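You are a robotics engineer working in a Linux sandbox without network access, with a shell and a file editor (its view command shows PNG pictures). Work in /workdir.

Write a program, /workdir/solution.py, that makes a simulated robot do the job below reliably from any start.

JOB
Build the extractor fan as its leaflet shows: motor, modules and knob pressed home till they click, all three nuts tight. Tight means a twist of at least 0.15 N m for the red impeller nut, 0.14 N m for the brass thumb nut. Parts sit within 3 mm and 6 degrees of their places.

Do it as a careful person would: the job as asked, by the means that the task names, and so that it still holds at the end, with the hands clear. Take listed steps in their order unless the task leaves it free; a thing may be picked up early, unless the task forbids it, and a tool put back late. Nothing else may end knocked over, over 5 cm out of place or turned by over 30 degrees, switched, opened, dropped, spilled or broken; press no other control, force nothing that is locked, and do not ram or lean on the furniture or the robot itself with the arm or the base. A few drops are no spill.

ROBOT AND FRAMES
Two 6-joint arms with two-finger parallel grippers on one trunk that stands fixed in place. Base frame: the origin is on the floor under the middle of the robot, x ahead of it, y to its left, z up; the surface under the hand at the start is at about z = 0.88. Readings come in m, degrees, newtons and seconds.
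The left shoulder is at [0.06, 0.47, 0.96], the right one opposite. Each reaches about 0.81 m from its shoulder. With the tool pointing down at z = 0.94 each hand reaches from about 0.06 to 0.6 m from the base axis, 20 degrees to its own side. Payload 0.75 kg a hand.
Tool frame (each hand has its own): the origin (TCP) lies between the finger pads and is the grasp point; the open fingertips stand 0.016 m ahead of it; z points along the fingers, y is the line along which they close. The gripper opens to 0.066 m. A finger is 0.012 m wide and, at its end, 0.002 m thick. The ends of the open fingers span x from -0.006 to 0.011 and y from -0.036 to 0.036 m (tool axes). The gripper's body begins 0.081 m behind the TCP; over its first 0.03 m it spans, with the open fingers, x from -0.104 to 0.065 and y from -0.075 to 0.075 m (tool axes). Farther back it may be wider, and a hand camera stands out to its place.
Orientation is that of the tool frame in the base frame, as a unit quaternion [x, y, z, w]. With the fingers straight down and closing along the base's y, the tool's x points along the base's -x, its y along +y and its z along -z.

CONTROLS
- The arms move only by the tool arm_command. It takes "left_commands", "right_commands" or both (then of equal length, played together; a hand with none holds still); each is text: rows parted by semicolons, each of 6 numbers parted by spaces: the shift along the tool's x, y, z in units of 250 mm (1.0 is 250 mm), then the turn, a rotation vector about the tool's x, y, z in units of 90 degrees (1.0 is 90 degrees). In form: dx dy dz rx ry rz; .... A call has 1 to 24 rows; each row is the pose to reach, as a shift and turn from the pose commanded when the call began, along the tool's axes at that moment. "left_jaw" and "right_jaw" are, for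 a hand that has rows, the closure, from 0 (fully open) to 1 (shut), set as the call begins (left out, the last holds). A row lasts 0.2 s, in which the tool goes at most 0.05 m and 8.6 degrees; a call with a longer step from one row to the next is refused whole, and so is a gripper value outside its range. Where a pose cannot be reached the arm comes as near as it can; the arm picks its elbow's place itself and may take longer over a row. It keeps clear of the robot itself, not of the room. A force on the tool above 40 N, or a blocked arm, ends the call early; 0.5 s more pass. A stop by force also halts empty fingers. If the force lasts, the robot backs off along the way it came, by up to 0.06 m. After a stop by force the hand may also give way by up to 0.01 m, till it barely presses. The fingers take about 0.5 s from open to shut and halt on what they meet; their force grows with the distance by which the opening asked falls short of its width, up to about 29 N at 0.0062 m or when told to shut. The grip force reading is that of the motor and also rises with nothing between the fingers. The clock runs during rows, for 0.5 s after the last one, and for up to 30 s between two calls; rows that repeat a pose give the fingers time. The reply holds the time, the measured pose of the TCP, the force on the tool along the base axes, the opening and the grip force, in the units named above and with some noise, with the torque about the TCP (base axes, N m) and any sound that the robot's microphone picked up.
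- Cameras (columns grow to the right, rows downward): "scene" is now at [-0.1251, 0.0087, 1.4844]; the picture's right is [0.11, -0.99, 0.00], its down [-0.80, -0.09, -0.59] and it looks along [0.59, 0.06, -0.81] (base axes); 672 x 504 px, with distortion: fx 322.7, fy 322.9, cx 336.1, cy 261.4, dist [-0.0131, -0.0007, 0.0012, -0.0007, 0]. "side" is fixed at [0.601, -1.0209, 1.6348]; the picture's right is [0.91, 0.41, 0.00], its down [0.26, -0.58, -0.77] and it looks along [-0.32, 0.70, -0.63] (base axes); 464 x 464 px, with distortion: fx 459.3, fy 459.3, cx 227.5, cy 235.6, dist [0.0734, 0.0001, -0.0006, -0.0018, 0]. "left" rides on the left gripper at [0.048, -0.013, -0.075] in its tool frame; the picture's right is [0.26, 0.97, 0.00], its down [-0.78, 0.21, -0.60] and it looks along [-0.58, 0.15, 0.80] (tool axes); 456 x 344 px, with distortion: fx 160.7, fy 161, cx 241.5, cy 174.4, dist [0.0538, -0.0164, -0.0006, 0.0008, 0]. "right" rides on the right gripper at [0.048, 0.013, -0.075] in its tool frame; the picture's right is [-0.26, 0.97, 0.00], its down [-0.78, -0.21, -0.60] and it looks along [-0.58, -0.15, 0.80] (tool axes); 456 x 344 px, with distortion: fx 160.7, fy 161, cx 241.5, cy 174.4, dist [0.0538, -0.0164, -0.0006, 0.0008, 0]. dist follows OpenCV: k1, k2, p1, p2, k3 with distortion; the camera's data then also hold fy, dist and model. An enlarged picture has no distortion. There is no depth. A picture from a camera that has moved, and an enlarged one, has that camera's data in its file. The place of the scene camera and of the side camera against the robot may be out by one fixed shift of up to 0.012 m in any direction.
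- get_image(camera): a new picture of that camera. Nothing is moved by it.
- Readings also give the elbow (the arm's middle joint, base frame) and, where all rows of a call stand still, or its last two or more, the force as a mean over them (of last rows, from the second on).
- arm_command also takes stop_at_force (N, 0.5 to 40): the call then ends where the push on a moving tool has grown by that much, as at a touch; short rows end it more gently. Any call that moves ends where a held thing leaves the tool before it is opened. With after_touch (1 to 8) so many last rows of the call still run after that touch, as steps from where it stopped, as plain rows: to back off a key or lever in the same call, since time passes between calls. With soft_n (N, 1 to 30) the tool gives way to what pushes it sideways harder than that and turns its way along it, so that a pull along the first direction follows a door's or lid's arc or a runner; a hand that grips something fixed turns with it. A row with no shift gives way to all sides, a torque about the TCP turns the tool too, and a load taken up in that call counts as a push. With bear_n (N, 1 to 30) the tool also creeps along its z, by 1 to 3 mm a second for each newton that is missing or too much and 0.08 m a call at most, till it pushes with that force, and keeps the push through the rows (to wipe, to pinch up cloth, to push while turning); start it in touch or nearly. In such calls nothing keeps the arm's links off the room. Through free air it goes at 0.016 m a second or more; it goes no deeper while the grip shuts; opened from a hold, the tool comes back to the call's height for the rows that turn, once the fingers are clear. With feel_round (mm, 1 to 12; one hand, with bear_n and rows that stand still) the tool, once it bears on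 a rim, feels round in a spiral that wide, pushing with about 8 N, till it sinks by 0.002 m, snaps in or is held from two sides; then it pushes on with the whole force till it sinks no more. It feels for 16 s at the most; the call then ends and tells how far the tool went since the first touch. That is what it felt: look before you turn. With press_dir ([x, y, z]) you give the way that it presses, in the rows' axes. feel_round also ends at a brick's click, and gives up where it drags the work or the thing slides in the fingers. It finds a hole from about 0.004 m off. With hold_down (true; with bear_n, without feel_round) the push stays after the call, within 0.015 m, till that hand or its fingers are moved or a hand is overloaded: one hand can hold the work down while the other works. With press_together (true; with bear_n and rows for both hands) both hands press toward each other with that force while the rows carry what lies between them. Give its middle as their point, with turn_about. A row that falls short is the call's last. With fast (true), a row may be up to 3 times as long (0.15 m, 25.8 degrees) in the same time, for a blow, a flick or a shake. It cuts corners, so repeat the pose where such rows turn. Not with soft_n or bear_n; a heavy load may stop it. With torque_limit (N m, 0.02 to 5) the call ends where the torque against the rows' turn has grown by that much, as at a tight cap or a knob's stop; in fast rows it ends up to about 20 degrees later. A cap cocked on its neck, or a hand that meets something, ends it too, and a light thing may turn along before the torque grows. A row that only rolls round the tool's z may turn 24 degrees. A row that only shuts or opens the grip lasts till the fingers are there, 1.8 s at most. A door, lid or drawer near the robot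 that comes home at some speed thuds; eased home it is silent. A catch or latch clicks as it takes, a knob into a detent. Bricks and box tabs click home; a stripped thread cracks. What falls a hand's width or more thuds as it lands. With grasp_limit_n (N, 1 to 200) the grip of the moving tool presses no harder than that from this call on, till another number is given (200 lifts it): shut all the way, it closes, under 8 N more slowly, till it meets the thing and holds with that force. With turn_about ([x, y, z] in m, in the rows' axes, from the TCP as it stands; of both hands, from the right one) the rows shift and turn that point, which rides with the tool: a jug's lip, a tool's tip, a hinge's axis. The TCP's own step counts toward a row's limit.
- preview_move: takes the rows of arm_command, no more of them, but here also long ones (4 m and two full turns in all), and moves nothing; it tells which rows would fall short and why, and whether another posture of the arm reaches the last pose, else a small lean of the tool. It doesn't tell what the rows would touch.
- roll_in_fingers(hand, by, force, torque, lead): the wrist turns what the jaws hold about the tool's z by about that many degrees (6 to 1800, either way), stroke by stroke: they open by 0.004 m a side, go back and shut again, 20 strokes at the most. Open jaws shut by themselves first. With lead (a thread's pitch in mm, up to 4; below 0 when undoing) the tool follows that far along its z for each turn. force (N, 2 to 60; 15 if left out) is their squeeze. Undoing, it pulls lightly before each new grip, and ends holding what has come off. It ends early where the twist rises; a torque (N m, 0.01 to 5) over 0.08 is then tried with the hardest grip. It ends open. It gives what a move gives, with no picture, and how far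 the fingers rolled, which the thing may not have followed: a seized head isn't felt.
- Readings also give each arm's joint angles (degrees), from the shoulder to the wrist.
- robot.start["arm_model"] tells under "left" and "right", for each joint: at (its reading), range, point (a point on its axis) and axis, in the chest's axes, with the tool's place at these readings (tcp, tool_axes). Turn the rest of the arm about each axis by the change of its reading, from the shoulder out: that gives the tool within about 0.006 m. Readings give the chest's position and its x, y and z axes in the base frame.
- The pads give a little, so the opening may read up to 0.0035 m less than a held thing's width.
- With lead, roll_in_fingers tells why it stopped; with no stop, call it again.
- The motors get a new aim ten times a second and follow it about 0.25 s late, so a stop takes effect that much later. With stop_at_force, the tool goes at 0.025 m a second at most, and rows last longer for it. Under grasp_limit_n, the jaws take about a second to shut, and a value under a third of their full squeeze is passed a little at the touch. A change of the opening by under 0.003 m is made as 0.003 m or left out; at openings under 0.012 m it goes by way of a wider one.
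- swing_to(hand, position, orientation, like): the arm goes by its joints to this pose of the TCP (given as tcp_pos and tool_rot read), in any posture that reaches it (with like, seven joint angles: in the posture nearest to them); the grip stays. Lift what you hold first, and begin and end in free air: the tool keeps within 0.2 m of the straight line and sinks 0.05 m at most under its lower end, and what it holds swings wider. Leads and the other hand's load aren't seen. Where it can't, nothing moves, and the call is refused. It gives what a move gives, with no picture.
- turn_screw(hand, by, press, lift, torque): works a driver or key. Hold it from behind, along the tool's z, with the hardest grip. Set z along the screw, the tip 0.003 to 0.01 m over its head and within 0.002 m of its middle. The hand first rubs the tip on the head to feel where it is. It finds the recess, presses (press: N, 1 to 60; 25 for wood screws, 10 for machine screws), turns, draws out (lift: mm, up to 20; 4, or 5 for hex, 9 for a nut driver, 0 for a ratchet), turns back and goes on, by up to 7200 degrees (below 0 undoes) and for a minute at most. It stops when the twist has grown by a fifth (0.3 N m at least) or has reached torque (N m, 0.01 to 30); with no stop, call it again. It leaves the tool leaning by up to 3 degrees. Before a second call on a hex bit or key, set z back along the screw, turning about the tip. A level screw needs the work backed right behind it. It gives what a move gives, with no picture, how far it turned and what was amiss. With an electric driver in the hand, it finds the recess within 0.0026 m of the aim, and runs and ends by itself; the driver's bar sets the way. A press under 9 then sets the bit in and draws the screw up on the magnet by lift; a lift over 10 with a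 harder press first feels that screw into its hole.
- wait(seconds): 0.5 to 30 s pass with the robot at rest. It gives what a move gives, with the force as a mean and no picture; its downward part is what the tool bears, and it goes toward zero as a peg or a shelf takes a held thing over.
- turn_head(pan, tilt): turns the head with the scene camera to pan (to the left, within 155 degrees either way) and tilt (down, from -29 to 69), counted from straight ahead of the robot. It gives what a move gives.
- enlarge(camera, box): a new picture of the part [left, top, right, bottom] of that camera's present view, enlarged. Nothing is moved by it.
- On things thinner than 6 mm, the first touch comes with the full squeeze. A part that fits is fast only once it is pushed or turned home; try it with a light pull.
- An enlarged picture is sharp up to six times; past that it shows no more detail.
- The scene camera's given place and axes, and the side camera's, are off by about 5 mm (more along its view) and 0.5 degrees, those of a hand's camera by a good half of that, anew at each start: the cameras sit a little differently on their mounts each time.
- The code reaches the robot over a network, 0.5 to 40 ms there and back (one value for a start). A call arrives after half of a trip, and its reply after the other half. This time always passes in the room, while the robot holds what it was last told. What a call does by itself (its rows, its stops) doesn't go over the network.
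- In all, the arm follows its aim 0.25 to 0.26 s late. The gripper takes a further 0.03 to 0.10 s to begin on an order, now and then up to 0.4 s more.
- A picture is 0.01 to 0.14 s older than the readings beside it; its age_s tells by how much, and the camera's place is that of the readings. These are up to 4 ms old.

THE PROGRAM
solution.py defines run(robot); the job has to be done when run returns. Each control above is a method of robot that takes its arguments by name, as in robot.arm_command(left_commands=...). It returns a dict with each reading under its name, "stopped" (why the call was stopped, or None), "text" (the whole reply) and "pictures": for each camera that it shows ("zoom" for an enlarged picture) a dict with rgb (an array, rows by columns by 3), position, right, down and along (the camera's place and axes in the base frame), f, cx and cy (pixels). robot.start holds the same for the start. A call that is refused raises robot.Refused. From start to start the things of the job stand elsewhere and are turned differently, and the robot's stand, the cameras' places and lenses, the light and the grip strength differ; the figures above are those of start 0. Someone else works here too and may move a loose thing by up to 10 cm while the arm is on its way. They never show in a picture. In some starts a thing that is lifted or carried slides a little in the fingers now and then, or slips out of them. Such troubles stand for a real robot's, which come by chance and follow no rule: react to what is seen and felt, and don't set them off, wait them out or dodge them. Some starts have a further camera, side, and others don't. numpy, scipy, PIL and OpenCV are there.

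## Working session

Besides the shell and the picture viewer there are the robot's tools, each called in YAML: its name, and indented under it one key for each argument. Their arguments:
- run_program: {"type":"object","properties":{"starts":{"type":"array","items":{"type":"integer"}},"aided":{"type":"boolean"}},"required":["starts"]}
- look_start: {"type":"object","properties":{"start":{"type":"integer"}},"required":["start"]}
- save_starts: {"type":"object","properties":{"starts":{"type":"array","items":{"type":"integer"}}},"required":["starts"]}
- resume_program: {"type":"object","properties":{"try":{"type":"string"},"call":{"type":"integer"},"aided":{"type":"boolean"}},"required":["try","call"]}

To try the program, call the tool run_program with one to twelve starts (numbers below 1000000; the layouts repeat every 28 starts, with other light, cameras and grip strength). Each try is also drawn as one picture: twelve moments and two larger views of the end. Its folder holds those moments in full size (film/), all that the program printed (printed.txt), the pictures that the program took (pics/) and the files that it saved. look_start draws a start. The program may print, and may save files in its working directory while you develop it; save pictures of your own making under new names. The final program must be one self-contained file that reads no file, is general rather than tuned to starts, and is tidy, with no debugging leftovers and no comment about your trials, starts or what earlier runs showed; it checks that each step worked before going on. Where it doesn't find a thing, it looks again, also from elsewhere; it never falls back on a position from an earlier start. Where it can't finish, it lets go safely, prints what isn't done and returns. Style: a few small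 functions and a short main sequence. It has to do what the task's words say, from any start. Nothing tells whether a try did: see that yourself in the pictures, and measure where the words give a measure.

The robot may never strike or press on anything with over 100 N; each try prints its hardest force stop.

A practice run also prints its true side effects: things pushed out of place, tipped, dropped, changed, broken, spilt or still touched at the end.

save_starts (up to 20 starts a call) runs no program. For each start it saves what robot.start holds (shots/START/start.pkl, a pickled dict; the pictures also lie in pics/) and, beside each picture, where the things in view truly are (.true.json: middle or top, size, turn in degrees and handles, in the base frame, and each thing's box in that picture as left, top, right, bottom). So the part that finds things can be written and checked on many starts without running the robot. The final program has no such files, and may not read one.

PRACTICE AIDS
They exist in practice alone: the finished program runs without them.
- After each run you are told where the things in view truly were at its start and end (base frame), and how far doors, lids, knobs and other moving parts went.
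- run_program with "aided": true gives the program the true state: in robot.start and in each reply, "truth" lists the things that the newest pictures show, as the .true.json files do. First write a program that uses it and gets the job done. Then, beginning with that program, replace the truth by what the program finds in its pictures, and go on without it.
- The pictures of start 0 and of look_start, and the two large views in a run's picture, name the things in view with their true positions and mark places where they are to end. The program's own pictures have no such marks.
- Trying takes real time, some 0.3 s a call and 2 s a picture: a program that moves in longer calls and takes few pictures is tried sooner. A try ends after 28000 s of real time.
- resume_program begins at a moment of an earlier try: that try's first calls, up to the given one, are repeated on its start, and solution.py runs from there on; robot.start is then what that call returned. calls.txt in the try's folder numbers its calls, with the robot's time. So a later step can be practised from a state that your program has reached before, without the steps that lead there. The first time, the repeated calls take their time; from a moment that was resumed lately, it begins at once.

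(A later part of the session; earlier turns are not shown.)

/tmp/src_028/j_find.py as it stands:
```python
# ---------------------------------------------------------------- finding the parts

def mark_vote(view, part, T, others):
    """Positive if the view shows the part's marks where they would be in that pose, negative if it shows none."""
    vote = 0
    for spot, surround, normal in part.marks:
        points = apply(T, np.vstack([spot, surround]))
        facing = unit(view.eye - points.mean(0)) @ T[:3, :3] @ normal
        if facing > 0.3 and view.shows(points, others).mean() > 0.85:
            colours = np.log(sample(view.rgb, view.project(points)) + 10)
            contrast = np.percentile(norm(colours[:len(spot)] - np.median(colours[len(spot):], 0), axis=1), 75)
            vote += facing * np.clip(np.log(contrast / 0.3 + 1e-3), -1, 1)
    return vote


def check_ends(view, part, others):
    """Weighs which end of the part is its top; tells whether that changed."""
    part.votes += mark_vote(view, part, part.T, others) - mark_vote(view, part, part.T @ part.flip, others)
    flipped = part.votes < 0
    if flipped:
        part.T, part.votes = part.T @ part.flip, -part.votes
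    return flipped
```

```bash
cd /workdir && cat src/j_find.py; cat dev/simplan.py dev/whole.py
```

```text
# ---------------------------------------------------------------- finding the parts

def grid(xs, ys, z=0):
    return np.stack(np.broadcast_arrays(xs[:, None], ys, z), -1)


FOUND, SURE = 0.35, 0.41
STEP = 3 * MM
SOCKETS = Shape().box(17.5, 12.5, FLOOR, 11, GREEN_SOCKET, wall=3).box(17.5, 12.5, FLOOR, 11, BLUE_SOCKET, wall=3)
SPOTS = grid(np.arange(-0.15, 0.3, STEP), np.arange(-0.44, 0.5, STEP))


def wooden(view, points, share):
    """Which points show the board, given that it is the warmest thing among them and takes up at least that share."""
    warmth = view.tones(points) @ [1, -1, 0]
    return abs(warmth - np.quantile(warmth, 1 - share / 2)) < 0.1


def take_tint(rig, lens, view):
    """Notes the board's colour as a camera shows it."""
    points = apply(rig.board, grid(np.linspace(-0.1, 0.1, 30), np.linspace(-0.36, 0.36, 90), MM).reshape(-1, 3))
    points = points[view.shows(points, rig.others())]
    lens.tint = np.median(view.tones(points[wooden(view, points, 0.4)]), 0)


def find_board(rig):
    """Finds the board as a warm-coloured oblong, and then by its edges."""
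    view, cell, guesses = rig.view(), 5 * MM, []
    for yaw in range(-12, 13, 3):
        points = grid(np.arange(0.1, 0.72, cell), np.arange(-0.75, 0.65, cell), BOARD) @ rot(Z * yaw).T
        wood = wooden(view, points, 0.1).astype(float)
        contrast = ndimage.uniform_filter(wood, (45, 152)) - ndimage.uniform_filter(wood, (57, 168))
        k = np.unravel_index(contrast.argmax(), contrast.shape)
        guesses.append((contrast[k], pose(rot(Z * yaw), points[k])))
    contrast, T = max(guesses, key=lambda guess: guess[0])
    fit = register([view], BOARD_SHAPE, T, leeway(1.5 * Z, np.array([5, 10, 0])), keep=4)
    if contrast < 0.07 or fit.score < 0.3:
        rig.call("turn_head", pan=0, tilt=48)
        rig.lenses["scene"] = View(rig.picture("scene", None))
        raise Trouble("the board is not to be seen")
    rig.board = fit.T
    take_tint(rig, rig.lenses["scene"], view)


def coloured(rig, view, part, points):
    """From 0 to 1, how well each point shows the part's colour, unless a known thing of that colour accounts for it."""
    like = view.likeness(points, part.colour)
    if part.name == "brass nut":
        like = np.maximum(like, 0.6 * (view.tones(points)[..., 2] > np.log(250)))
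    alike = [(other.shape, other.T) for other in (rig.housing, *rig.parts)
             if other is not part and other.T is not None and norm(np.subtract(other.colour[0], part.colour[0])[:2]) < 0.2]
    if part is not rig.housing and not rig.cover.mounted:
        alike.append((SOCKETS, rig.housing.T))
    likely = like > 0.1
    if likely.any() and part is not rig.housing:
        like[likely] *= view.shows(view.ground(view.project(points[likely]), COUNTER), alike, 1.5 * MM)
    return like


def patches(rig, views, part):
    """Points where the views show a patch of the part's colour and size, the best ones first."""
    points = apply(rig.board, SPOTS + min(part.skin[:, 2].mean(), 0.03) * Z)
    share = np.max([coloured(rig, view, part, points) for view in views], 0)
    share *= np.where((abs(SPOTS[..., :2]) < [0.115, 0.385]).all(2), 1, 0.5)
    width = part.skin.std(0).mean() * 0.85 / STEP
    patch = ndimage.gaussian_filter(share, width, mode="nearest") - ndimage.gaussian_filter(share, 2 * width, mode="nearest")
    peaks = (patch == ndimage.maximum_filter(patch, int(5 * width))) & (patch > 0.015)
    return points[peaks][np.argsort(-patch[peaks])]


def hiding(rig, part, T):
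    """What may hide a part at T. The housing takes along what is mounted on it."""
    riding = rig.mounted if part is rig.housing else []
    return rig.others(part, *riding) + [(each.shape, T @ each.home) for each in riding]


def surroundings(part, centre, room):
    return centre + (part.radius + room) * np.vstack([np.eye(3), -np.eye(3)])


def colour_match(rig, view, part, T, others):
    """How much of the part's surface in that pose shows its colour."""
    points = apply(T, part.skin[::len(part.skin) // 400 + 1])
    points = points[view.shows(points + unit(view.eye - points) * 1.5 * MM, [(part.shape, T)])]
    seen = view.shows(points, others)
    if not seen.any():
        return 0
    at_home = part is not rig.housing and part.sits_in(rig.housing, T)
    like = view.likeness(points, part.colour) if at_home else coloured(rig, view, part, points)
    return like[seen].sum() / ((seen.sum() + len(seen)) / 2)


def edge_match(view, part, T, others):
    """How well the picture's edges follow the part's outline, in all of its directions."""
    points, along = view.outline(part.shape, T)
    clear = view.shows(apply(T, points), others, MM)
    if clear.sum() < 10:
        return 0
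    uv, normals = view.trace(points[clear], along[clear], T)
    gap, weight = view.nearest_edges(uv, normals, 2)
    cell = 1.5 * MM * view.scale(T[:3, 3])
    _, which, crowd = np.unique(np.round(uv / cell), axis=0, return_inverse=True, return_counts=True)
    ways = np.array([toward(a)[:2] for a in range(0, 180, 30)])
    shares = (normals @ ways.T) ** 8 / crowd[which.ravel(), None]
    hits = (weight * np.exp(-(gap / 1.6) ** 2)) @ shares / (shares.sum(0) + 0.02 * shares.sum())
    return np.exp(np.log(hits + 0.01).mean())


def merit(rig, view, part, T):
    """How well the view bears out that the part is at T."""
    others = hiding(rig, part, T)
    return edge_match(view, part, T, others) * colour_match(rig, view, part, T, others) ** 0.2


def grounded(terrain, view, part, T):
    """The pose, moved along the camera's line of sight till it rests on what is there."""
    ray = apply(T, part.middle) - view.eye
    poses = np.tile(T, (125, 1, 1))
    poses[:, :3, 3] += np.outer(np.arange(95, -30, -1) * MM + BOARD - apply(T, part.shape.corners)[:, 2].min(), ray / ray[2])
    lack = terrain.lack(poses, part.coarse, TIGHT)
    return poses[max(np.flatnonzero((lack < 0.5 * MM) & (np.maximum.accumulate(lack) < part.radius)), default=95)]


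def seated(rig, view, part, point):
    """If the point is near the part's place in the housing, the poses there that fit the view."""
    home = None if part is rig.housing else rig.housing.T @ part.home
    if home is None or norm(np.cross(unit(point - view.eye), apply(home, part.middle) - point)) > 0.025:
        return []
    spread = leeway(np.array([1, 1, 6]), np.array([3, 3, 0.7]))
    return [register([view], part.shape, home @ pose(rot(Z * spin)), spread, others=rig.others(part), keep=1).T
            for spin in (range(0, 51, 10) if part.name == "impeller" else [0])]


def recognise(rig, view, part, point):
    """The pose near a point that explains the view best, however the part stands or lies, after its merit."""
    terrain, guesses = Terrain(rig, part, *(each for each in rig.parts if part is rig.housing or not each.mounted)), []
    wide = leeway(0, np.array([1, 1, 0]) * min(0.3 * part.radius / MM, 25))
    for turn in part.stances():
        T = grounded(terrain, view, part, pose(turn, point - turn @ part.skin.mean(0)))
        search = Search(view, part.shape, T, wide, point, hiding(rig, part, T))
        if len(search.uv) > 10:
            z, step = search.shifts(1)
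            T = nudged(T, point, wide @ (z[0] @ search.basis))
            guesses.append((search.scores(z, 0.6 * step + 0.4)[0] + coloured(rig, view, part, apply(T, part.coarse)).mean(), T))
    tilt = 0 if part is rig.housing else 8 if part.radius < 0.05 else 3
    spread = leeway(np.array([tilt, tilt, 6]), np.array([2, 2, 0]) + 0.04 * part.radius / MM)
    found = seated(rig, view, part, point)
    for _, T in sorted(guesses, key=lambda guess: -guess[0])[:8]:
        for share in (1, 0.4):
            T = grounded(terrain, view, part, T)
            T = register([view], part.shape, T, spread * share, others=hiding(rig, part, T), keep=1).T
        found.append(T)
    return max(((merit(rig, view, part, T), T) for T in found), key=lambda each: each[0], default=(0, None))


def mark_vote(view, part, T, others):
    """Positive if the view shows the part's marks where they would be in that pose, negative if it shows none."""
    vote = 0
    for spot, surround, normal in part.marks:
        points = apply(T, np.vstack([spot, surround]))
        facing = unit(view.eye - points.mean(0)) @ T[:3, :3] @ normal
        if facing > 0.3 and view.shows(points, others).mean() > 0.85:
            colours = np.log(sample(view.rgb, view.project(points)) + 10)
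            lighter = colours[:len(spot)] - np.median(colours[len(spot):], 0)
            contrast = np.percentile(norm(np.minimum(lighter, 0) if normal[2] < 0 else lighter, axis=1), 75)
            vote += facing * np.clip(np.log(contrast / 0.3 + 1e-3), -1, 1)
    return vote


def check_ends(view, part, others):
    """Weighs which end of the part is its top; tells whether that changed."""
    part.votes += mark_vote(view, part, part.T, others) - mark_vote(view, part, part.T @ part.flip, others)
    flipped = part.votes < 0
    if flipped:
        part.T, part.votes = part.T @ part.flip, -part.votes
    return flipped


def locate(rig, look, views, part):
    """Looks closer at the likeliest patches in some views till one is the part. Tells whether one was."""
    best = (0, None, None)
    for point in patches(rig, views, part)[:6]:
        if best[0] < SURE:
            view = look(surroundings(part, point, 12 * MM))
            best = max(best, (*recognise(rig, view, part, point), view), key=lambda each: each[0])
    if best[0] > FOUND and part is rig.housing:
        rig.move_housing(pose(rot(Z * heading(best[1][:3, 0])), best[2].ground(best[2].project(best[1][:3, 3]), BOARD)[0]))
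    elif best[0] > FOUND:
        part.T, part.votes = best[1], 0
        check_ends(best[2], part, rig.others(part))
    return best[0] > FOUND


def overview(rig):
    """Enlarged views of the head's camera that cover the board and what is round it."""
    return [rig.view(apply(rig.board, strip.reshape(-1, 3))) for strip in np.array_split(SPOTS[::21], 3, axis=1)]


def find_housing(rig):
    if rig.housing.T is not None:
        rig.doubt_housing(2, 3)
        if rig.sight_housing([rig.view(rig.housing.corners)]) is not None:
            return
    if locate(rig, rig.view, overview(rig), rig.housing):
        rig.doubt_housing(2, 20)
        if rig.sight_housing([rig.view(rig.housing.corners)]) is not None:
            return
    raise Trouble("the housing is not to be seen")


def has_moved(rig, part):
    """Whether the head's camera shows that a part is no longer where it was."""
    others = rig.others(part)
    if rig.lenses["scene"].shows(apply(part.T, part.coarse), others).mean() < 0.6:
        return False
    view = rig.view(surroundings(part, part.centre, 12 * MM))
    return merit(rig, view, part, register([view], part.shape, part.T, leeway(2, 2), others=others).T) < FOUND - 0.03


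def survey(rig):
    """Checks with the head's camera where the housing and the loose parts are."""
    park(rig)
    find_housing(rig)
    lost = [part for part in rig.parts if not part.mounted and (part.T is None or has_moved(rig, part))]
    for part in lost:
        part.T = None
    views = overview(rig) if lost else []
    for part in sorted(lost, key=lambda part: -part.radius):
        locate(rig, rig.view, views, part)


def look_from_above(rig, terrain, points, distances, facing=0 * Z):
    """Takes a hand to where its camera sees most of some points, if it can from along that axis. Gives its arm."""
    best, target = (-np.inf, None, None), points.mean(0)
    for arm in rig.arms:
        poses = vantages(arm, target, distances)
        poses = poses[Terrain(rig).admits(shift(-0.02 * Z) @ poses, WIDEST, WIDE)]
        eyes = (poses @ arm.mount)[:, :3, 3]
        worth = (terrain.in_sight(points, eyes).mean(1) + np.minimum(abs(unit(eyes - target) @ facing), 0.55)
                 - norm(eyes - target, axis=1) - abs(arm.chain.joints(poses) - arm.q).max(1) / 400
                 - norm(target - arm.chain.shoulder))
        if worth.max(initial=-np.inf) > best[0]:
            best = worth.max(), arm, poses[worth.argmax()]
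    if best[1] is None:
        raise Trouble("no hand can look there")
    park(rig, best[1])
    travel(*best[1:], gap=WIDEST)
    return best[1]


def seek(rig, parts):
    """Looks for parts with the hands' cameras, first where the head's camera can't see."""
    terrain = Terrain(rig)
    points = apply(rig.board, SPOTS[7:-38:6, 10:-30:6] + 12 * MM * Z).reshape(-1, 3)
    points = points[terrain.in_sight(points, 9 * Z[None])[0]]
    doubt = np.where(terrain.in_sight(points, rig.lenses["scene"].eye[None])[0], 0.15, 1)
    near = norm(points[:, None] - points, axis=2) < 0.07
    for _ in range(8):
        if all(part.T is not None for part in parts):
            return
        chosen = near[(near @ doubt).argmax()]
        with suppress(Trouble):
            arm = look_from_above(rig, terrain, points[chosen & (doubt > 0.9 * doubt[chosen].mean())], (0.13, 0.18))
            view = arm.view()
            for part in parts:
                if part.T is None:
                    locate(rig, arm.view, [view], part)
            doubt[terrain.in_sight(points, view.eye[None])[0] & view.shows(points) & (norm(points - view.eye, axis=1) < 0.3)] *= 0.1
        doubt[chosen] *= 0.3


def inspect(rig, part):
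    """Makes sure from above how a part lies, and whether it sits in its place."""
    distances = np.array([0.07, 0.1, 0.14]) + part.radius
    facing = part.T[:3, :3] @ part.marks[0][2] if part.marks else 0 * Z
    points = apply(part.T, part.coarse[::len(part.coarse) // 60 + 1])
    arm = look_from_above(rig, Terrain(rig, part), points, distances, facing)
    view = arm.view(surroundings(part, part.centre, 15 * MM))
    T = register([view], part.shape, part.T, leeway(4, np.array([3, 3, 0.7])), others=rig.others(part)).T
    worth = merit(rig, view, part, T)
    afresh = recognise(rig, view, part, points.mean(0))
    if afresh[0] > worth + 0.02:
        (worth, T), part.votes = afresh, 0
    if worth < FOUND - 0.03:
        part.T, part.mounted = None, False
        raise Trouble(f"the {part.name} is not to be seen")
    part.T = T
    check_ends(view, part, rig.others(part))
    part.mounted = part.fixing != "click" and part.sits_in(rig.housing, T)


"offline plan of the whole job: mosaic starts (28..41) or checkpoints data/cks/readyNN.pkl"
import sys;exec(open('/workdir/dev/mosaic.py').read())
import shim
MISSING={20:{'red nut':(0.737,-0.195,0.88)}}
def load_rig(s):
    if not os.path.exists(f'/workdir/data/cks/ready{s}.pkl'): return ref_rig(s)
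    os.system(f'cp /workdir/data/cks/ready{s}.pkl /tmp/ck_0000_{s}.pkl')
    class R: start=None
    reply=pickle.load(open(f'/tmp/ck_0000_{s}.pkl','rb')).reply;rig=shim.restore(R,f'/tmp/ck_0000_{s}.pkl');rig.reply=reply
    for p in rig.parts:
        if p.name in MISSING.get(s,{}): p.T=shift(MISSING[s][p.name])
    return rig
out=[]
def slide(arm,grip,goal):
    rig=arm.rig;out.append('[%s %s %d]'%(arm.side[0],mm((goal-rig.housing.T)[:2,3]).astype(int),rotvec(goal@inv(rig.housing.T))[2].round()));rig.move_housing(goal)
def pick(arm,part,grip,tool):
    c=room_costs(Terrain(arm.rig,part),tool[None],grip)[0];e=arm.chain.joints(tool)[2]
    out.append(('{%s}'%part.name[:4] if part is not p else '')+'%s%d%s%s'%(arm.side[0],grip.lean,'!' if c>4 else '','e%d'%e if e<45 else ''));arm.part=part
def set_down(arm,T): arm.part.T=T
fan.slide,fan.pick,fan.set_down,fan.survey,fan.inspect=slide,pick,set_down,lambda *a:0,lambda *a:0
if __name__=='__main__':
  for s in map(int,sys.argv[1:]):
    rig=load_rig(s);out.clear();t0=time.time();p=None;fan.secure(rig)
    for p in rig.parts:
        if p.T is None: out.append('| '+p.name[:4]+'?');continue
        out.append('| '+p.name[:4]+('_' if p.T[2,2]<.5 else '')+':')
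        for k in range(2):
            try:
                fan.make_way(rig,p);arm=fan.fetch(rig,p);out.append('%.2f'%norm(((rig.housing.T@p.home)[:3,3]-arm.chain.shoulder)[:2]));break
            except Trouble as e:
                holds,first,_=holds_now(rig,p,Terrain(rig,p));out.append('FAIL first %.1f last %.1f'%(first.min(),home_costs(rig,p,holds,rig.housing.T[None]).min()))
        p.mounted=p.done=True;p.T=rig.housing.T@p.home
        if p.name=='cover': rig.close_housing()
    print(s,'%.0fs'%(time.time()-t0),' '.join(' '.join(out).split()),flush=True)
exec(open('/workdir/dev/env.py').read())
import shim
def run(robot): shim.whole(robot)
```

```bash
cd /workdir && ls runs/045_start15 | head -20; ls runs/045_start15/pics | head -10; ls runs/045_start20/pics | head; ls data data/cks; cat dev/shim.py | head -150
```

```text
calls.txt
ck_0055.pkl
ck_0130.pkl
ck_0192.pkl
film
film.png
log.pkl
log.txt
pics
printed.txt
solution.py
000_left.json
000_left.png
000_right.json
000_right.png
000_scene.json
000_scene.png
000_side.json
000_side.png
004_scene.json
004_scene.png
000_left.json
000_left.png
000_right.json
000_right.png
000_scene.json
000_scene.png
000_side.json
000_side.png
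004_scene.json
004_scene.png
data:
cks
gapviews.pkl
mosaic28.pkl
mosaic29.pkl
mosaic30.pkl
mosaic31.pkl
mosaic32.pkl
mosaic33.pkl
mosaic34.pkl
mosaic36.pkl
mosaic37.pkl
mosaic38.pkl
mosaic39.pkl
mosaic40.pkl
mosaic41.pkl
ref28.pkl
ref29.pkl
ref30.pkl
ref31.pkl
ref32.pkl
ref33.pkl
ref34.pkl
ref36.pkl
ref37.pkl
ref38.pkl
ref39.pkl
ref40.pkl
ref41.pkl
src_039
src_044

data/cks:
imp20.pkl
ready14.pkl
ready15.pkl
ready16.pkl
ready17.pkl
ready18.pkl
ready19.pkl
ready20.pkl
"""Development helpers: truth -> poses, logging, checkpoints."""
from fan import *
import fan, pickle, glob, os, sys, time
from rec import Rec
NAMES={'grey duct ring':'duct ring','fan motor':'motor','black impeller':'impeller','red impeller nut':'red nut','green humidity module':'humidity module','yellow capacitor':'capacitor','blue timer module':'timer module','fan cover':'cover','brass thumb nut':'brass nut','blue timer knob':'knob','fan housing':'housing'}
_log=None
def log(*a):
    global _log
    if _log is None: _log=open('log.txt','a')
    print(*a,file=_log,flush=True)
def from_truth(rig,tr=None):
    tr=tr or rig.robot.start['truth']
    free=[rig.housing,*rig.parts]
    for t in tr:
        if t['name']=='fan parts board': rig.board=shift([*t['centre'][:2],BOARD])
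        p=next((p for p in free if p.name==NAMES.get(t['name'])),None)
        if p:
            free.remove(p);R=rot(Z*t['yaw'])@rot(X*t['tilt']*(t['tilt']>60));p.T=pose(R,t['centre']-R@p.middle)
    rig.housing.T[2,3]=BOARD
def save(rig,tag=''):
    r=rig.robot;rig.robot=None
    pickle.dump(rig,open(f'ck_{r.n+getattr(rig,"base",0):04d}{tag}.pkl','wb'));rig.robot=r
def restore(robot,path):
    rig=pickle.load(open(path,'rb'));rig.robot=robot;rig.reply=robot.start;rig.base=int(os.path.basename(path)[3:7]);rig.__dict__.setdefault('clicks',0)
    h,ps=(closed_housing if rig.parts[7].mounted else open_housing)(),fan_parts()
    for old,new in zip([rig.housing,*rig.parts],[h,*ps]):
        old.__dict__.update({k:v for k,v in new.__dict__.items() if k not in('T','mounted','votes','done')});old.__dict__.setdefault('votes',0)
    return rig
def mm(v): return np.round(np.asarray(v)*1e3,1)
def off(A,B):
    "B relative to A: mm, deg"
    D=inv(A)@B;return '%s mm %s deg'%(mm(D[:3,3]),rotvec(D).round(1))
_vinit=View.__init__
def _init(s,picture,*a,**k): _vinit(s,picture,*a,**k);s.src=picture
def _get(s): return {k:v for k,v in s.__dict__.items() if k not in('rgb','dx','dy','_fields')}
def _set(s,d): _vinit(s,d['src']);s.__dict__.update(d)
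View.__init__,View.__getstate__,View.__setstate__=_init,_get,_set
class Replay:
    class Refused(Exception): pass
    def __init__(s,run):
        import rec
        s.d,s.log=rec.load(run);s.n=0;s.pics={n:f for n,f,*_ in rec.shots(run)}
        s.start=dict(s.log[0][3]);s.start['pictures']={c:rec.picture(f'{s.d}/pics/000_{c}.png') for c in s.start['pictures']} if os.path.exists(s.d+'/pics/000_scene.png') else {}
    def __getattr__(s,name):
        import rec
        def call(**kw):
            s.n+=1;n,nm,k,r,t=s.log[s.n];assert nm==name,(s.n,nm,name)
            r=dict(r)
            if r.get('pictures'): r['pictures']={c:rec.picture(s.pics[n]) for c in r['pictures']}
            return r
        return call
FITS=[]
def keep_fits(store=None):
    "records every register() call"
    plain=fan.register
    def register(views,shape,T,spread,pivot=None,others=(),**k):
        args=pickle.dumps((views,shape,T,spread,pivot,list(others),k));F=plain(views,shape,T,spread,pivot,others,**k)
        FITS.append((args,F.T,F.score))
        if store: pickle.dump((args,F.T,F.score),open(store%len(FITS),'wb'))
        return F
    fan.register=register
def trace(pictures=False):
    "logs the main steps"
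    class Last: fit=None;colour=0;merits=[]
    def keep(name,put):
        f=getattr(fan,name)
        def g(*a,**k):
            r=f(*a,**k);put(r);return r
        setattr(fan,name,g)
    keep('register',lambda r:setattr(Last,'fit',r));keep('colour_match',lambda r:setattr(Last,'colour',r));keep('merit',Last.merits.append)
    keep('look_from_above',lambda r:Last.merits.clear())
    tw=[];rl=fan.roll
    def roll(arm,deg,*a,**k):
        r=rl(arm,deg,*a,**k)
        tw.append(arm.reading('moment')[2]) if deg==8 else tw.clear()
        return r
    fan.roll=roll
    def wrap_(name,after):
        f=getattr(fan,name)
        def g(*a,**k):
            rig=getattr(a[0],'rig',a[0]);pre='%s'
            try: r=f(*a,**k)
            except Trouble as e:
                if not getattr(e,'logged',0): log('#%d %.0f'%(num(rig),rig.reply['clock']),'TROUBLE',name,e,'%.2f'%Last.fit.score if Last.fit else '')
                e.logged=1;raise
            t=after(r,*a,**k)
            if t is not None: log('#%d %.0f'%(num(rig),rig.reply['clock']),name,t)
            return r
        setattr(fan,name,g);globals()[name]=g
    wrap_('look_at',lambda r,arm,part:'%s %s %.2f c%.2f n=%d at %s up %s'%(arm.side[0],part.name,Last.fit.score,Last.colour,Last.fit.count,mm(part.centre),part.T[:3,2].round(2)))
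    def lih(r,arm):
        N=inv(arm.grip.nominal);return '%.2f n=%d gap %.1f %s'%(Last.fit.score,Last.fit.count,arm.gap*1e3,off(N,arm.held.aligned(arm.load,N)))
    wrap_('look_in_hand',lih)
    at=Grip.at
    def at2(s,T):
        g=at(s,T);g.nominal=getattr(s,'nominal',s.T);return g
    Grip.at=at2
    wrap_('height_above',lambda r,arm,tool:'%s'%mm((arm.T@arm.load-tool@arm.load)[:3,3]))
    wrap_('dip_in',lambda r,arm,tool,k:'%s'%mm((r-tool)[:2,3]))
    wrap_('plan',lambda r,rig,part,*a:r and '%s: %s lean %d h %.0f q %s stop %s'%(part.name,r[0].side,r[1].lean,r[1].point[2]*1e3,r[0].chain.joints(r[2]).round(),r[3] is not None and mm(r[3][:3,3])))
    wrap_('plan_slide',lambda r,rig,part:r and '%s: %s lean %d %s'%(part.name,r[0].side,r[1].lean,off(rig.housing.T,r[2])))
    wrap_('plan_aside',lambda r,rig,part:r and '%s: %s'%(part.name,r[1].name))
    wrap_('plan_move',lambda r,rig,part,*a:r and '%s: %s lean %d to %s up %s'%(part.name,r[0].side,r[2].lean,mm(r[4][:3,3]),r[4][:3,2].round(1)))
    wrap_('slide',lambda r,arm,grip,goal:off(goal,arm.rig.housing.T))
    wrap_('take_hold',lambda r,arm,part,*a:'gap %.1f'%(arm.gap*1e3))
    wrap_('place_seen',lambda r,arm:'%.2f %s'%(Last.fit.score,off(r,arm.held.aligned(arm.T@arm.load,r))))
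    wrap_('enter',lambda r,arm,*a:'')
    wrap_('insert',lambda r,arm:'clicks %d'%arm.rig.clicks)
    wrap_('press',lambda r,arm,f,*a:'%d %s at %s F %s clicks %d'%(f,a,mm(arm.T[:3,3]),arm.reading('wrist_force').round(),arm.rig.clicks))
    wrap_('regrip',lambda r,arm,nut,f:'h %.1f sc %.2f gap %.1f clicks %d %s'%(r*1e3,Last.fit.score,arm.gap*1e3,arm.rig.clicks,truth_of(arm.rig,nut.name+',housing')))
    wrap_('tighten',lambda r,arm,nut:'%s %s'%(r,np.array(tw)))
    def pt(rig,part):
        if part.T is None: return part.name+' none'
        ts=[t for t in rig.truth if NAMES.get(t['name'])==part.name];t=min(ts,key=lambda t:norm(t['centre']-part.centre)) if ts else None
        return '%s %s up %s v%.1f'%(part.name,mm(part.centre).astype(int),part.T[:3,2].round(2),part.votes)+(' err %s t%d'%(mm(part.centre-t['centre']).round().astype(int),t['tilt']) if t else '')
    wrap_('locate',lambda r,rig,look,views,part:'%s %s'%(r,pt(rig,part)))
    wrap_('recognise',lambda r,rig,view,part,p:log('   rec %s %.2f'%(part.name,r[0])))
    wrap_('inspect',lambda r,rig,part:'%s m%d %s'%(pt(rig,part),part.mounted,np.round([Last.merits[0],max(Last.merits[1:],default=0)],2)))
    wrap_('has_moved',lambda r,rig,part:part.name if r else None)
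    wrap_('look_from_above',lambda r,rig,t,p,*a:'%s at %s q %s'%(r.side,mm(p.mean(0)).astype(int),r.q.round()))
    wrap_('let_go',lambda r,arm:None)
    def ck(r,rig,*a): save(rig);return 'DONE '+(a[0].name if a else '')+' real %.0f cpu %.0f'%(time.time()-rig.robot._t0,time.process_time())
    wrap_('get_ready',ck);wrap_('build_on',ck)
    for n in 'reseat mount survey set_down travel look_at_housing screw start_thread press_on_top'.split(): wrap_(n,lambda r,*a,**k:None)
    old=Rig.sight_housing
    def sh(s,views,arm=None,**k):
        H=s.housing.T;T=old(s,views,arm,**k)
        log('   housing',arm and arm.side,T is not None and '%.2f n=%d %s'%(Last.fit.score,Last.fit.count,off(H,T)));return T
    Rig.sight_housing=sh
    st=Arm.settle
    def settle(s,T,*a,**k):
        n=s.rig.robot.n;m=mm((s.T-T)[:3,3]);st(s,T,*a,**k);log('   settle',mm((s.T-T)[:3,3]),'in',s.rig.robot.n-n)
    Arm.settle=settle
    call=Rig.call
    def rc(s,name,**k):
        r=call(s,name,**k);s.truth=r.get('truth') or getattr(s,'truth',[]);t=[l[:110] for l in r['text'].splitlines() if l.startswith(('heard','stopped')) or 'out of reach' in l]
        if t: log('#%d'%num(s),'  >',t)
        return r
    Rig.call=rc
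def num(rig): return rig.robot.n+getattr(rig,'base',0)
def orient(rig,part):
    "lying or tilted parts: pose from a scene zoom near the true place"
    c=part.centre;v=rig.view(c+np.array([[1,1,1],[-1,-1,-1],[1,-1,0],[-1,1,0]])*part.radius*1.3)
    hyp=[rot(Z*a)@rot(X*t) for a in range(0,360,20) for t in((90,) if part.lying else(0,35))]
    F=max((register([v],part.shape,pose(R,c-R@part.middle),leeway(8,np.array([4,4,1.5])),others=rig.others(part),keep=1) for R in hyp),key=lambda f:f.score)
    part.T=F.T;check_ends(v,part,rig.others(part));log('orient',part.name,'%.2f'%F.score,part.T[:3,2].round(2),'votes %.2f'%part.votes)
def begin(robot):
    robot=Rec(robot);rig=Rig(robot);from_truth(rig);trace()
    for a in rig.arms: park(a)
    tr=robot.get_image(camera='scene')['truth']
```

```bash
cd /workdir && cat src/f_arm.py src/g_rig.py src/e_kin.py; cat dev/pics.py dev/gap.py
```

```text
# ---------------------------------------------------------------- the arms

class Arm:
    """One arm. Its poses are true ones: the motors' readings with the joints' offsets added."""

    SOFTNESS = np.array([0.28, 0.38, 0.25, 0.7, 0.65, 2.0])  # degrees for each N m

    def __init__(self, rig, side):
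        self.rig, self.side = rig, side
        self.chain = Chain(rig.reply["arm_model"][side], np.array(rig.reply["chest position"]))
        self.given_mount = inv(self.read) @ View(rig.reply["pictures"][side]).given
        self.mount = self.given_mount
        self.offsets, self.calibrated = np.zeros(6), False
        self.trim = np.zeros(6)
        self.aim, self.trust = self.read, 1
        self.held, self.grip, self.taken_from = None, None, None

    def reading(self, name):
        return np.array(self.rig.reply[f"{self.side}_{name}"])

    @property
    def read(self):
        return pose(Rotation.from_quat(self.reading("tool_rot")).as_matrix(), self.reading("tcp_pos"))

    @property
    def q(self):
        return self.chain.joints(self.read) + self.offsets

    @property
    def T(self):
        return self.chain.tool(self.q)

    @property
    def load(self):
        """The pose of the held part in the tool's frame."""
        return inv(self.grip.T)

    @property
    def gap(self):
        return float(self.reading("finger_gap"))

    def track_aim(self, known):
        """The commanded pose is not reported, but shows in the motors' torque."""
        points, axes, _ = self.chain.frames(self.q)
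        torque = np.r_[(axes[:3] * np.cross(points[4] - points[:3], self.reading("wrist_force"))).sum(1),
                       axes[3:] @ self.reading("moment")]
        self.trust = min(self.trust + 1, 8) if known else 1
        self.aim = between(self.aim, self.chain.tool(self.q - self.offsets - self.SOFTNESS * torque), 1 / self.trust)

    def command(self, aims, gap=None, **options):
        """Sends one call whose rows are these commanded poses; tells whether it ran to its end."""
        steps = [inv(self.aim) @ T for T in aims]
        rows = [" ".join(f"{v:.5f}" for v in [*(D[:3, 3] / 0.25), *(rotvec(D) / 90)]) for D in steps]
        options[f"{self.side}_commands"] = ";".join(rows)
        if gap is not None:
            options[f"{self.side}_jaw"] = float(np.clip(1 - gap / WIDEST, 0, 1))
        reply = self.rig.call("arm_command", **options)
        ended = not reply["stopped"] and "out of reach" not in reply["text"]
        self.aim = aims[-1]
        self.track_aim(ended and not options.keys() & {"bear_n", "soft_n"})
        return ended

    def stay(self, rows, gap=None, **options):
        return self.command([self.aim] * rows, gap, **options)

    def slack(self):
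        """Degrees by which the aim of a joint must lead it, either way, to overcome its friction."""
        load = norm(self.chain.frames(self.q)[0][4, :2] - self.chain.shoulder[:2])
        return np.array([[-0.07, -0.3 - 2.2 * load, -0.3, -0.06, -0.2, -0.05], [0.07, 0.35 + load, 0.25, 0.06, 0.2, 0.05]])

    def follow(self, path, pace=1.0, rest=1, learn=0.0, **options):
        """Goes through a list of joint angles; with learn, that share of the error is made up for from then on."""
        if path[-1][4] < 6:
            raise Trouble(f"the {self.side} wrist can't bend that way")
        at, slack = self.q, self.slack()
        aims = [self.chain.joints(self.aim) + self.offsets]
        lead = np.clip(aims[0] - at - self.trim, *slack * 0.6)
        for q in path:
            moving = abs(q - at) > 0.08
            lead = np.where(moving, np.where(q > at, slack[1], slack[0]), lead)
            at = np.where(moving, q, at)
            aims.append(q + lead + self.trim)
        rows = [self.chain.tool(q - self.offsets) for q in self.paced(aims, pace)]
        rows += rows[-1:] * rest
        for chunk in np.array_split(rows, (len(rows) - 1) // 24 + 1):
            if not self.command(chunk, **options):
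                return False
        self.trim = self.trim + learn * np.clip(path[-1] - self.q, -1, 1)
        return True

    def paced(self, aims, pace):
        """Evenly spaced rows along a path of joint aims."""
        fine = np.vstack([np.linspace(a, b, int(abs(b - a).max() / 2) + 2)[1:] for a, b in zip(aims, aims[1:])])
        fine = np.vstack([aims[0], fine])
        poses = [self.chain.tool(q) for q in fine]
        steps = [max(norm(B[:3, 3] - A[:3, 3]) / 0.038, norm(rotvec(inv(A) @ B)) / 7.2) for A, B in zip(poses, poses[1:])]
        clock = np.r_[0, np.cumsum(steps)] / pace
        times = np.linspace(0, clock[-1], int(clock[-1]) + 2)[1:]
        return list(np.column_stack([np.interp(times, clock, column) for column in fine.T]))

    def straight(self, T):
        """Joint angles along the straight way to a pose."""
        start = self.T
        n = int(max(norm(T[:3, 3] - start[:3, 3]) / (6 * MM), norm(rotvec(inv(start) @ T)) / 4)) + 1
        return [self.chain.joints(between(start, T, (k + 1) / n)) for k in range(n)]

    def line(self, T, pace=0.35, **options):
        return self.follow(self.straight(T), pace, **options)

    def bear(self, force):
        """Leans straight down with about that force; the shoulder is left ready to follow what gives way."""
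        points, axes, T = self.chain.frames(self.q)
        lead = self.SOFTNESS * (axes * np.cross(T[:3, 3] - points, -force * Z)).sum(1)
        lead[1] += self.slack()[1, 1]
        goal = self.chain.tool(self.q + lead - self.offsets)
        self.command([between(self.aim, goal, share) for share in (*np.linspace(0, 1, 3 + int(force / 8))[1:], 1)])

    def glide(self, point, by):
        """Takes the load off and moves a point sideways, while friction holds the shoulder and so the height."""
        weights = np.array([0.1, 0.1, 1, 1 / MM, 1 / MM, 1 / MM])
        jacobian = self.chain.jacobian(self.q, point) * [1, 0, 1, 1, 1, 1] * weights[:, None]
        step = np.linalg.solve(jacobian.T @ jacobian + 0.05 * np.eye(6), jacobian.T @ (np.r_[0, 0, 0, by] * weights))
        step += self.slack()[1] * np.clip(step / 0.3, -1, 1)
        start = self.q - self.offsets + [0, 0.15, 0, 0, 0, 0]
        aims = [self.chain.tool(start + step * share) for share in (0, 0, 0.25, 0.5, 0.75, 1)]
        self.command([between(self.aim, aims[0], 0.5), *aims])

    def miss(self, T, point, height=0.5):
        """Millimetres by which a point of the tool's frame is off its place in a pose; the turn counts a little."""
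        off = (apply(self.T, point) - apply(T, point)) / MM
        return norm([*off[:2], height * off[2], 0.5 * norm(rotvec(inv(self.T) @ T))])

    def settle(self, T, back, within, point=FINGERTIP * MM * Z, height=0.5, tries=4):
        """Comes to a pose, and anew from a step back, till it is met well enough."""
        for k in range(tries):
            if k:
                self.line(shift(back) @ T, rest=0)
            self.line(T, 0.15, learn=0.5)
            if self.miss(T, point, height) < within:
                break

    def view(self, points=None):
        """A picture of the hand's camera; with points, an enlarged one that takes them in."""
        picture = self.rig.picture(self.side, self.blank(), points)
        view = View(picture, screens=[(finger_shape(self.gap), np.eye(4))])
        view.q, view.tint = self.chain.joints(view.given @ inv(self.given_mount)), self.blank().tint
        return self.placed(view)

    def placed(self, view):
        view.tool = self.chain.tool(view.q + self.offsets)
        view.camera = view.tool @ self.mount
        view.screens = [(view.screens[0][0], view.tool)]
        return view

    def blank(self):
        """The camera where it is now, for telling where things would show."""
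        view = self.rig.lenses[self.side]
        view.camera = self.T @ self.mount
        return view


# ---------------------------------------------------------------- the robot and what it knows of itself

class Trouble(Exception):
    """A step went wrong."""


class Rig:
    """The robot, with one running estimate of its joints' offsets, its head's error and the housing's place."""

    def __init__(self, robot):
        self.robot, self.reply = robot, robot.start
        self.lenses = {name: View(picture) for name, picture in robot.start["pictures"].items()}
        self.arms = [Arm(self, "left"), Arm(self, "right")]
        self.housing, self.parts = open_housing(), fan_parts()
        self.cover = next(part for part in self.parts if part.name == "cover")
        self.board = None
        self.clicks = 0
        joints = [0.8, 1.0, 1.0, 1.8, 1.5, 2.0]
        self.doubt = np.diag([*joints, *joints, 0.5, 0.5, 0.5, 8 * MM, 8 * MM, 8 * MM, 0, 0, 0])

    def call(self, name, **options):
        try:
            reply = getattr(self.robot, name)(**options)
        except self.robot.Refused as refusal:
            raise Trouble(f"{name} was refused: {refusal}") from None
        sounds = " ".join(line for line in reply["text"].splitlines() if line.startswith("heard"))
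        self.clicks += sounds.count("snap") - sounds.count("pop")
        if "left_tcp_pos" in reply:
            self.reply = reply
        return reply

    def picture(self, camera, lens, points=None):
        if points is None:
            return self.call("get_image", camera=camera)["pictures"][camera]
        uv = lens.project(points)
        half = lens.size / 2 * np.clip((np.ptp(uv, axis=0) / lens.size).max() * 1.1, 0.16, 0.99)
        middle = np.clip((uv.min(0) + uv.max(0)) / 2, half, lens.size - half)
        box = [int(v) for v in (*(middle - half), *(middle + half))]
        return self.call("enlarge", camera=camera, box=box)["pictures"]["zoom"]

    def view(self, points=None):
        """A picture of the scene camera; with points, an enlarged one that takes them in."""
        lens = self.lenses["scene"]
        view = View(self.picture("scene", lens, points), lens.camera)
        view.tint = lens.tint
        return view

    def others(self, *left_out):
        """The shapes and poses of the things that may hide another."""
        for arm in self.arms:
            if arm.held:
                arm.held.T = arm.T @ arm.load
        return [(p.shape, p.T) for p in (self.housing, *self.parts) if p.T is not None and p not in left_out]

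    @property
    def mounted(self):
        return [part for part in self.parts if part.mounted and part.T is not None]

    @property
    def clicks_due(self):
        return sum(part.done and part.fixing == "click" for part in self.parts)

    def move_housing(self, T):
        for part in self.mounted:
            part.T = T @ inv(self.housing.T) @ part.T
        self.housing.T = T

    def close_housing(self):
        """From now on the cover, and all that is under it, counts as the housing."""
        for part in self.mounted:
            part.T = None
        T, self.housing = self.housing.T, closed_housing()
        self.housing.T = T

    def doubt_housing(self, turn, move):
        """The housing may have shifted by so many degrees and millimetres."""
        spread = self.doubt @ self.doubt.T + np.diag(np.r_[np.zeros(18), turn, move * MM, move * MM] ** 2)
        self.doubt = np.linalg.cholesky(spread)

    def effects(self, eye, arm=None, q=None):
        """How each unknown shifts the housing as a camera at eye sees it."""
        effects = np.zeros((6, 21))
        if arm:
            first = 6 * self.arms.index(arm)
            effects[:, first:first + 6] = -arm.chain.jacobian(q, eye)
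        else:
            effects[:, 12:18] = -np.eye(6)
        effects[:, 18] = [*Z, *np.radians(np.cross(Z, eye - self.housing.T[:3, 3]))]
        effects[3:5, 19:] = np.eye(2)
        return effects

    def sight_housing(self, views, arm=None, least=0.45):
        """Fits the housing in a camera's views and learns from it. Gives its pose as that camera sees it."""
        eye, before = views[0].eye.copy(), views[0].camera
        effects = self.effects(eye, arm, views[0].q + arm.offsets if arm else None)
        spread = np.hstack([effects @ self.doubt, leeway(0.15, 0.6) if arm else leeway(0.03, 1.0)])
        fit = register(views, self.housing.shape, self.housing.T, spread, eye, self.others(self.housing))
        if fit.score < least or fit.count < 60:
            return None
        change = self.doubt @ fit.z[:21]
        self.doubt = self.doubt @ np.linalg.cholesky(inv(fit.information)[:21, :21])
        for each, offsets in zip(self.arms, change[:12].reshape(2, 6)):
            each.offsets = each.offsets + offsets
        head = self.lenses["scene"]
        head.camera = nudged(head.camera, head.eye, change[12:18])
        self.move_housing(nudged(self.housing.T, self.housing.T[:3, 3], np.r_[0, 0, change[18:], 0]))
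        for view in views:
            view.camera = arm.placed(view).camera if arm else head.camera
        return views[0].camera @ inv(before) @ fit.T


# ---------------------------------------------------------------- arm kinematics

TOOL_AXES = np.array([[0.0, 0, 1], [0, 1, 0], [-1, 0, 0]])


class Chain:
    """The six joints of an arm: waist, shoulder, elbow, forearm roll, wrist pitch and wrist roll."""

    LOW = np.array([-170, -80, 32, -120, 14, -168])
    HIGH = np.array([170, 62, 160, 120, 122, 168])

    def __init__(self, model, chest):
        points = np.array(model["point"]) + chest
        self.shoulder = points[1]
        self.upper = norm(points[3] - points[1])
        self.fore = norm(points[5] - points[3])
        self.hand = norm(np.array(model["tcp"]) + chest - points[5])
        self.crook = 90 - np.degrees(np.arcsin((points[3] - points[1])[2] / self.upper)) - model["at"][1]

    def frames(self, q):
        """A point on each joint's axis, the axes, and the pose of the tool."""
        links = (0 * X, self.upper * rot(self.crook * Y) @ Z, self.fore * X, 0 * X, self.hand * X, 0 * X)
        turn, at, points, axes = np.eye(3), self.shoulder, [], []
        for axis, value, link in zip((Z, Y, Y, X, Y, X), q - [0, 0, 90, 0, 0, 0], links):
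            points.append(at)
            axes.append(turn @ axis)
            turn = turn @ rot(axis * value)
            at = at + turn @ link
        return np.array(points), np.array(axes), pose(turn @ TOOL_AXES, at)

    def tool(self, q):
        return self.frames(q)[2]

    def jacobian(self, q, point=None):
        """Degrees of turn and metres of travel at the point, for a degree of each joint."""
        points, axes, T = self.frames(q)
        point = T[:3, 3] if point is None else point
        return np.hstack([axes, np.radians(np.cross(axes, point - points))]).T

    def joints(self, T):
        """The joint angles for one pose or a stack of poses; out of reach, the arm is stretched."""
        w = T[..., :3, 3] - self.hand * T[..., :3, 2] - self.shoulder
        waist, span = np.arctan2(w[..., 1], w[..., 0]), norm(w, axis=-1)
        rise = np.arcsin(w[..., 2] / span)
        a, b = self.upper, self.fore
        upper = rise + np.arccos(np.clip((a * a + span ** 2 - b * b) / (2 * a * span), -1, 1))
        fore = rise - np.arccos(np.clip((b * b + span ** 2 - a * a) / (2 * b * span), -1, 1))
        c, s, cf, sf = np.cos(waist), np.sin(waist), np.cos(fore), np.sin(fore)
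        back = np.stack([c * cf, s * cf, sf, -s, c, 0 * c, -c * sf, -s * sf, cf], -1).reshape(*c.shape, 3, 3)
        m = back @ T[..., :3, :3] @ TOOL_AXES.T
        q = np.degrees(np.stack([
            waist, np.pi / 2 - upper, upper - fore, np.arctan2(m[..., 1, 0], -m[..., 2, 0]),
            np.arccos(m[..., 0, 0].clip(-1, 1)), np.arctan2(m[..., 0, 1], m[..., 0, 2])], -1))
        return q + np.array([0, -1, 1, 0, 0, 0]) * self.crook

    def margin(self, T):
        """Degrees by which the joints stay inside their useful range."""
        q = self.joints(T)
        return np.minimum(q - self.LOW, self.HIGH - q).min(-1)

    def reaching(self, T):
        """The pose, leaned towards the shoulder as far as it takes to get there."""
        axis = toward(heading(T[:3, 3] - self.shoulder) - 90)
        poses = np.array([turn_about(T[:3, 3], axis * lean) @ T for lean in range(0, 50, 2)])
        q = self.joints(poses)
        return poses[np.argmax((q[:, 2] > self.LOW[2] - 4) & (q[:, 4] < self.HIGH[4]))]


"pics.py RUN_START call.. : sheet of the pictures taken at (or just before) these calls; w=300 c=4 set width and columns"
import sys;exec(open('/workdir/dev/env.py').read())
import rec
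os.path.exists('/tmp/m.png') and os.remove('/tmp/m.png')
ims=[];lab=[];w=330;c=3
for a in sys.argv[1:]:
    if '=' in a: exec(a);continue
    if '_' in a: d=f'/workdir/runs/{a}';sh={n:f for n,f,*_ in rec.shots(d)};continue
    n=max(k for k in sh if k<=int(a))
    im=cv2.imread(sh[n])[...,::-1];k=w/im.shape[1];ims.append(cv2.resize(np.clip(im*1.3,0,255).astype(np.uint8),None,fx=k,fy=k,interpolation=cv2.INTER_AREA));lab.append(n)
sheet(ims,c,labels=lab)
exec(open('/workdir/dev/mosaic.py').read())
import shim
pick=pickle.load(open('/workdir/data/gapviews.pkl','rb'))
rig=ref_rig(39);v=rig.view(apply(rig.board,np.array([[0.12,-0.4,0],[0.33,-0.05,0.1]])))
ims=[]
for v,B in [(c[3],c[4]) for c in pick[:3]]+[(v,rig.board)]:
    k=3 if v.size[0]<500 else 1
    im=cv2.resize(np.clip(v.src['rgb']*1.2,0,255).astype(np.uint8),None,fx=k,fy=k,interpolation=cv2.INTER_CUBIC)
    for x0,x1,y0,y1,top in TALL_CLUTTER+FLAT_CLUTTER:
        if x0<0.1 or x0>0.33 or y0>0.1: continue
        x1=min(x1,0.34)
        c=np.array([[x,y,z-BOARD] for z in(COUNTER,top) for x,y in((x0,y0),(x1,y0),(x1,y1),(x0,y1))])
        for i,j in[(0,1),(2,3),(3,0),(4,5),(6,7),(7,4),(0,4),(3,7)]:
            uv=(v.project(apply(B,np.linspace(c[i],c[j],12)))+.5)*k
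            cv2.polylines(im,[uv.astype(np.int32)],False,(255,0,0) if top>.9 else (0,255,0),1,cv2.LINE_AA)
    u=(v.project(apply(B,np.array([0.22,-0.22,0.02])))*k).astype(int);u=np.clip(u-[300,220],0,np.array(im.shape[1::-1])-[600,440])
    ims.append(im[u[1]:u[1]+440,u[0]:u[0]+600])
sheet(ims,2)
```

look_start:
  start: 20

```text
clock: 0.0
left_tcp_pos: [0.3147, 0.1636, 1.1016]
left_tool_rot: [0.0, 1.0, 0.004, -0.004]
left_wrist_force: [-0.1, -0.4, 0.1]
left_moment: [0.03, 0.0, 0.01]
left_finger_gap: 0.066
left_gripper_force: 0.2
left_joint angles: [50.2, 9.0, 0.0, 70.5, 0.0, 101.2, 50.2]
left_elbow: [0.128, 0.3891, 1.2469]
right_tcp_pos: [0.268, -0.1103, 1.1014]
right_tool_rot: [0.0, 1.0, -0.004, -0.004]
right_wrist_force: [1.1, 0.6, -0.1]
right_moment: [-0.01, 0.04, 0.02]
right_finger_gap: 0.066
right_gripper_force: 0.1
right_joint angles: [59.9, 12.7, 0.0, 65.4, 0.1, 102.5, 59.9]
right_elbow: [0.122, -0.3631, 1.24]
chest position: [0.0, 0.0001, 0.9601]
chest axes: [[1.0, 0.0, 0.0], [0.0, 1.0, 0.0], [0.0, 0.0, 1.0]]
head pan, tilt: [4.0, 42.6]
pictures: runs/046_start20/pics/000_scene.png, runs/046_start20/pics/000_right.png, runs/046_start20/pics/000_left.png, runs/046_start20/pics/000_side.png
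```

```bash
cd /workdir && python3 -c "
import cv2,numpy as np
a=cv2.imread('runs/045_start20/pics/000_scene.png');b=cv2.imread('runs/045_start20/pics/000_side.png');c=cv2.imread('runs/045_start15/pics/000_scene.png')
print(a.shape,b.shape,c.shape)
A=cv2.resize(a[130:330,200:560],None,fx=3,fy=3,interpolation=cv2.INTER_CUBIC)
C=cv2.resize(c[130:360,240:600],None,fx=3,fy=3,interpolation=cv2.INTER_CUBIC)
cv2.imwrite('/tmp/m.png',np.vstack([A,C]))
"
```

```text
(504, 672, 3) (464, 464, 3) (504, 672, 3)
```

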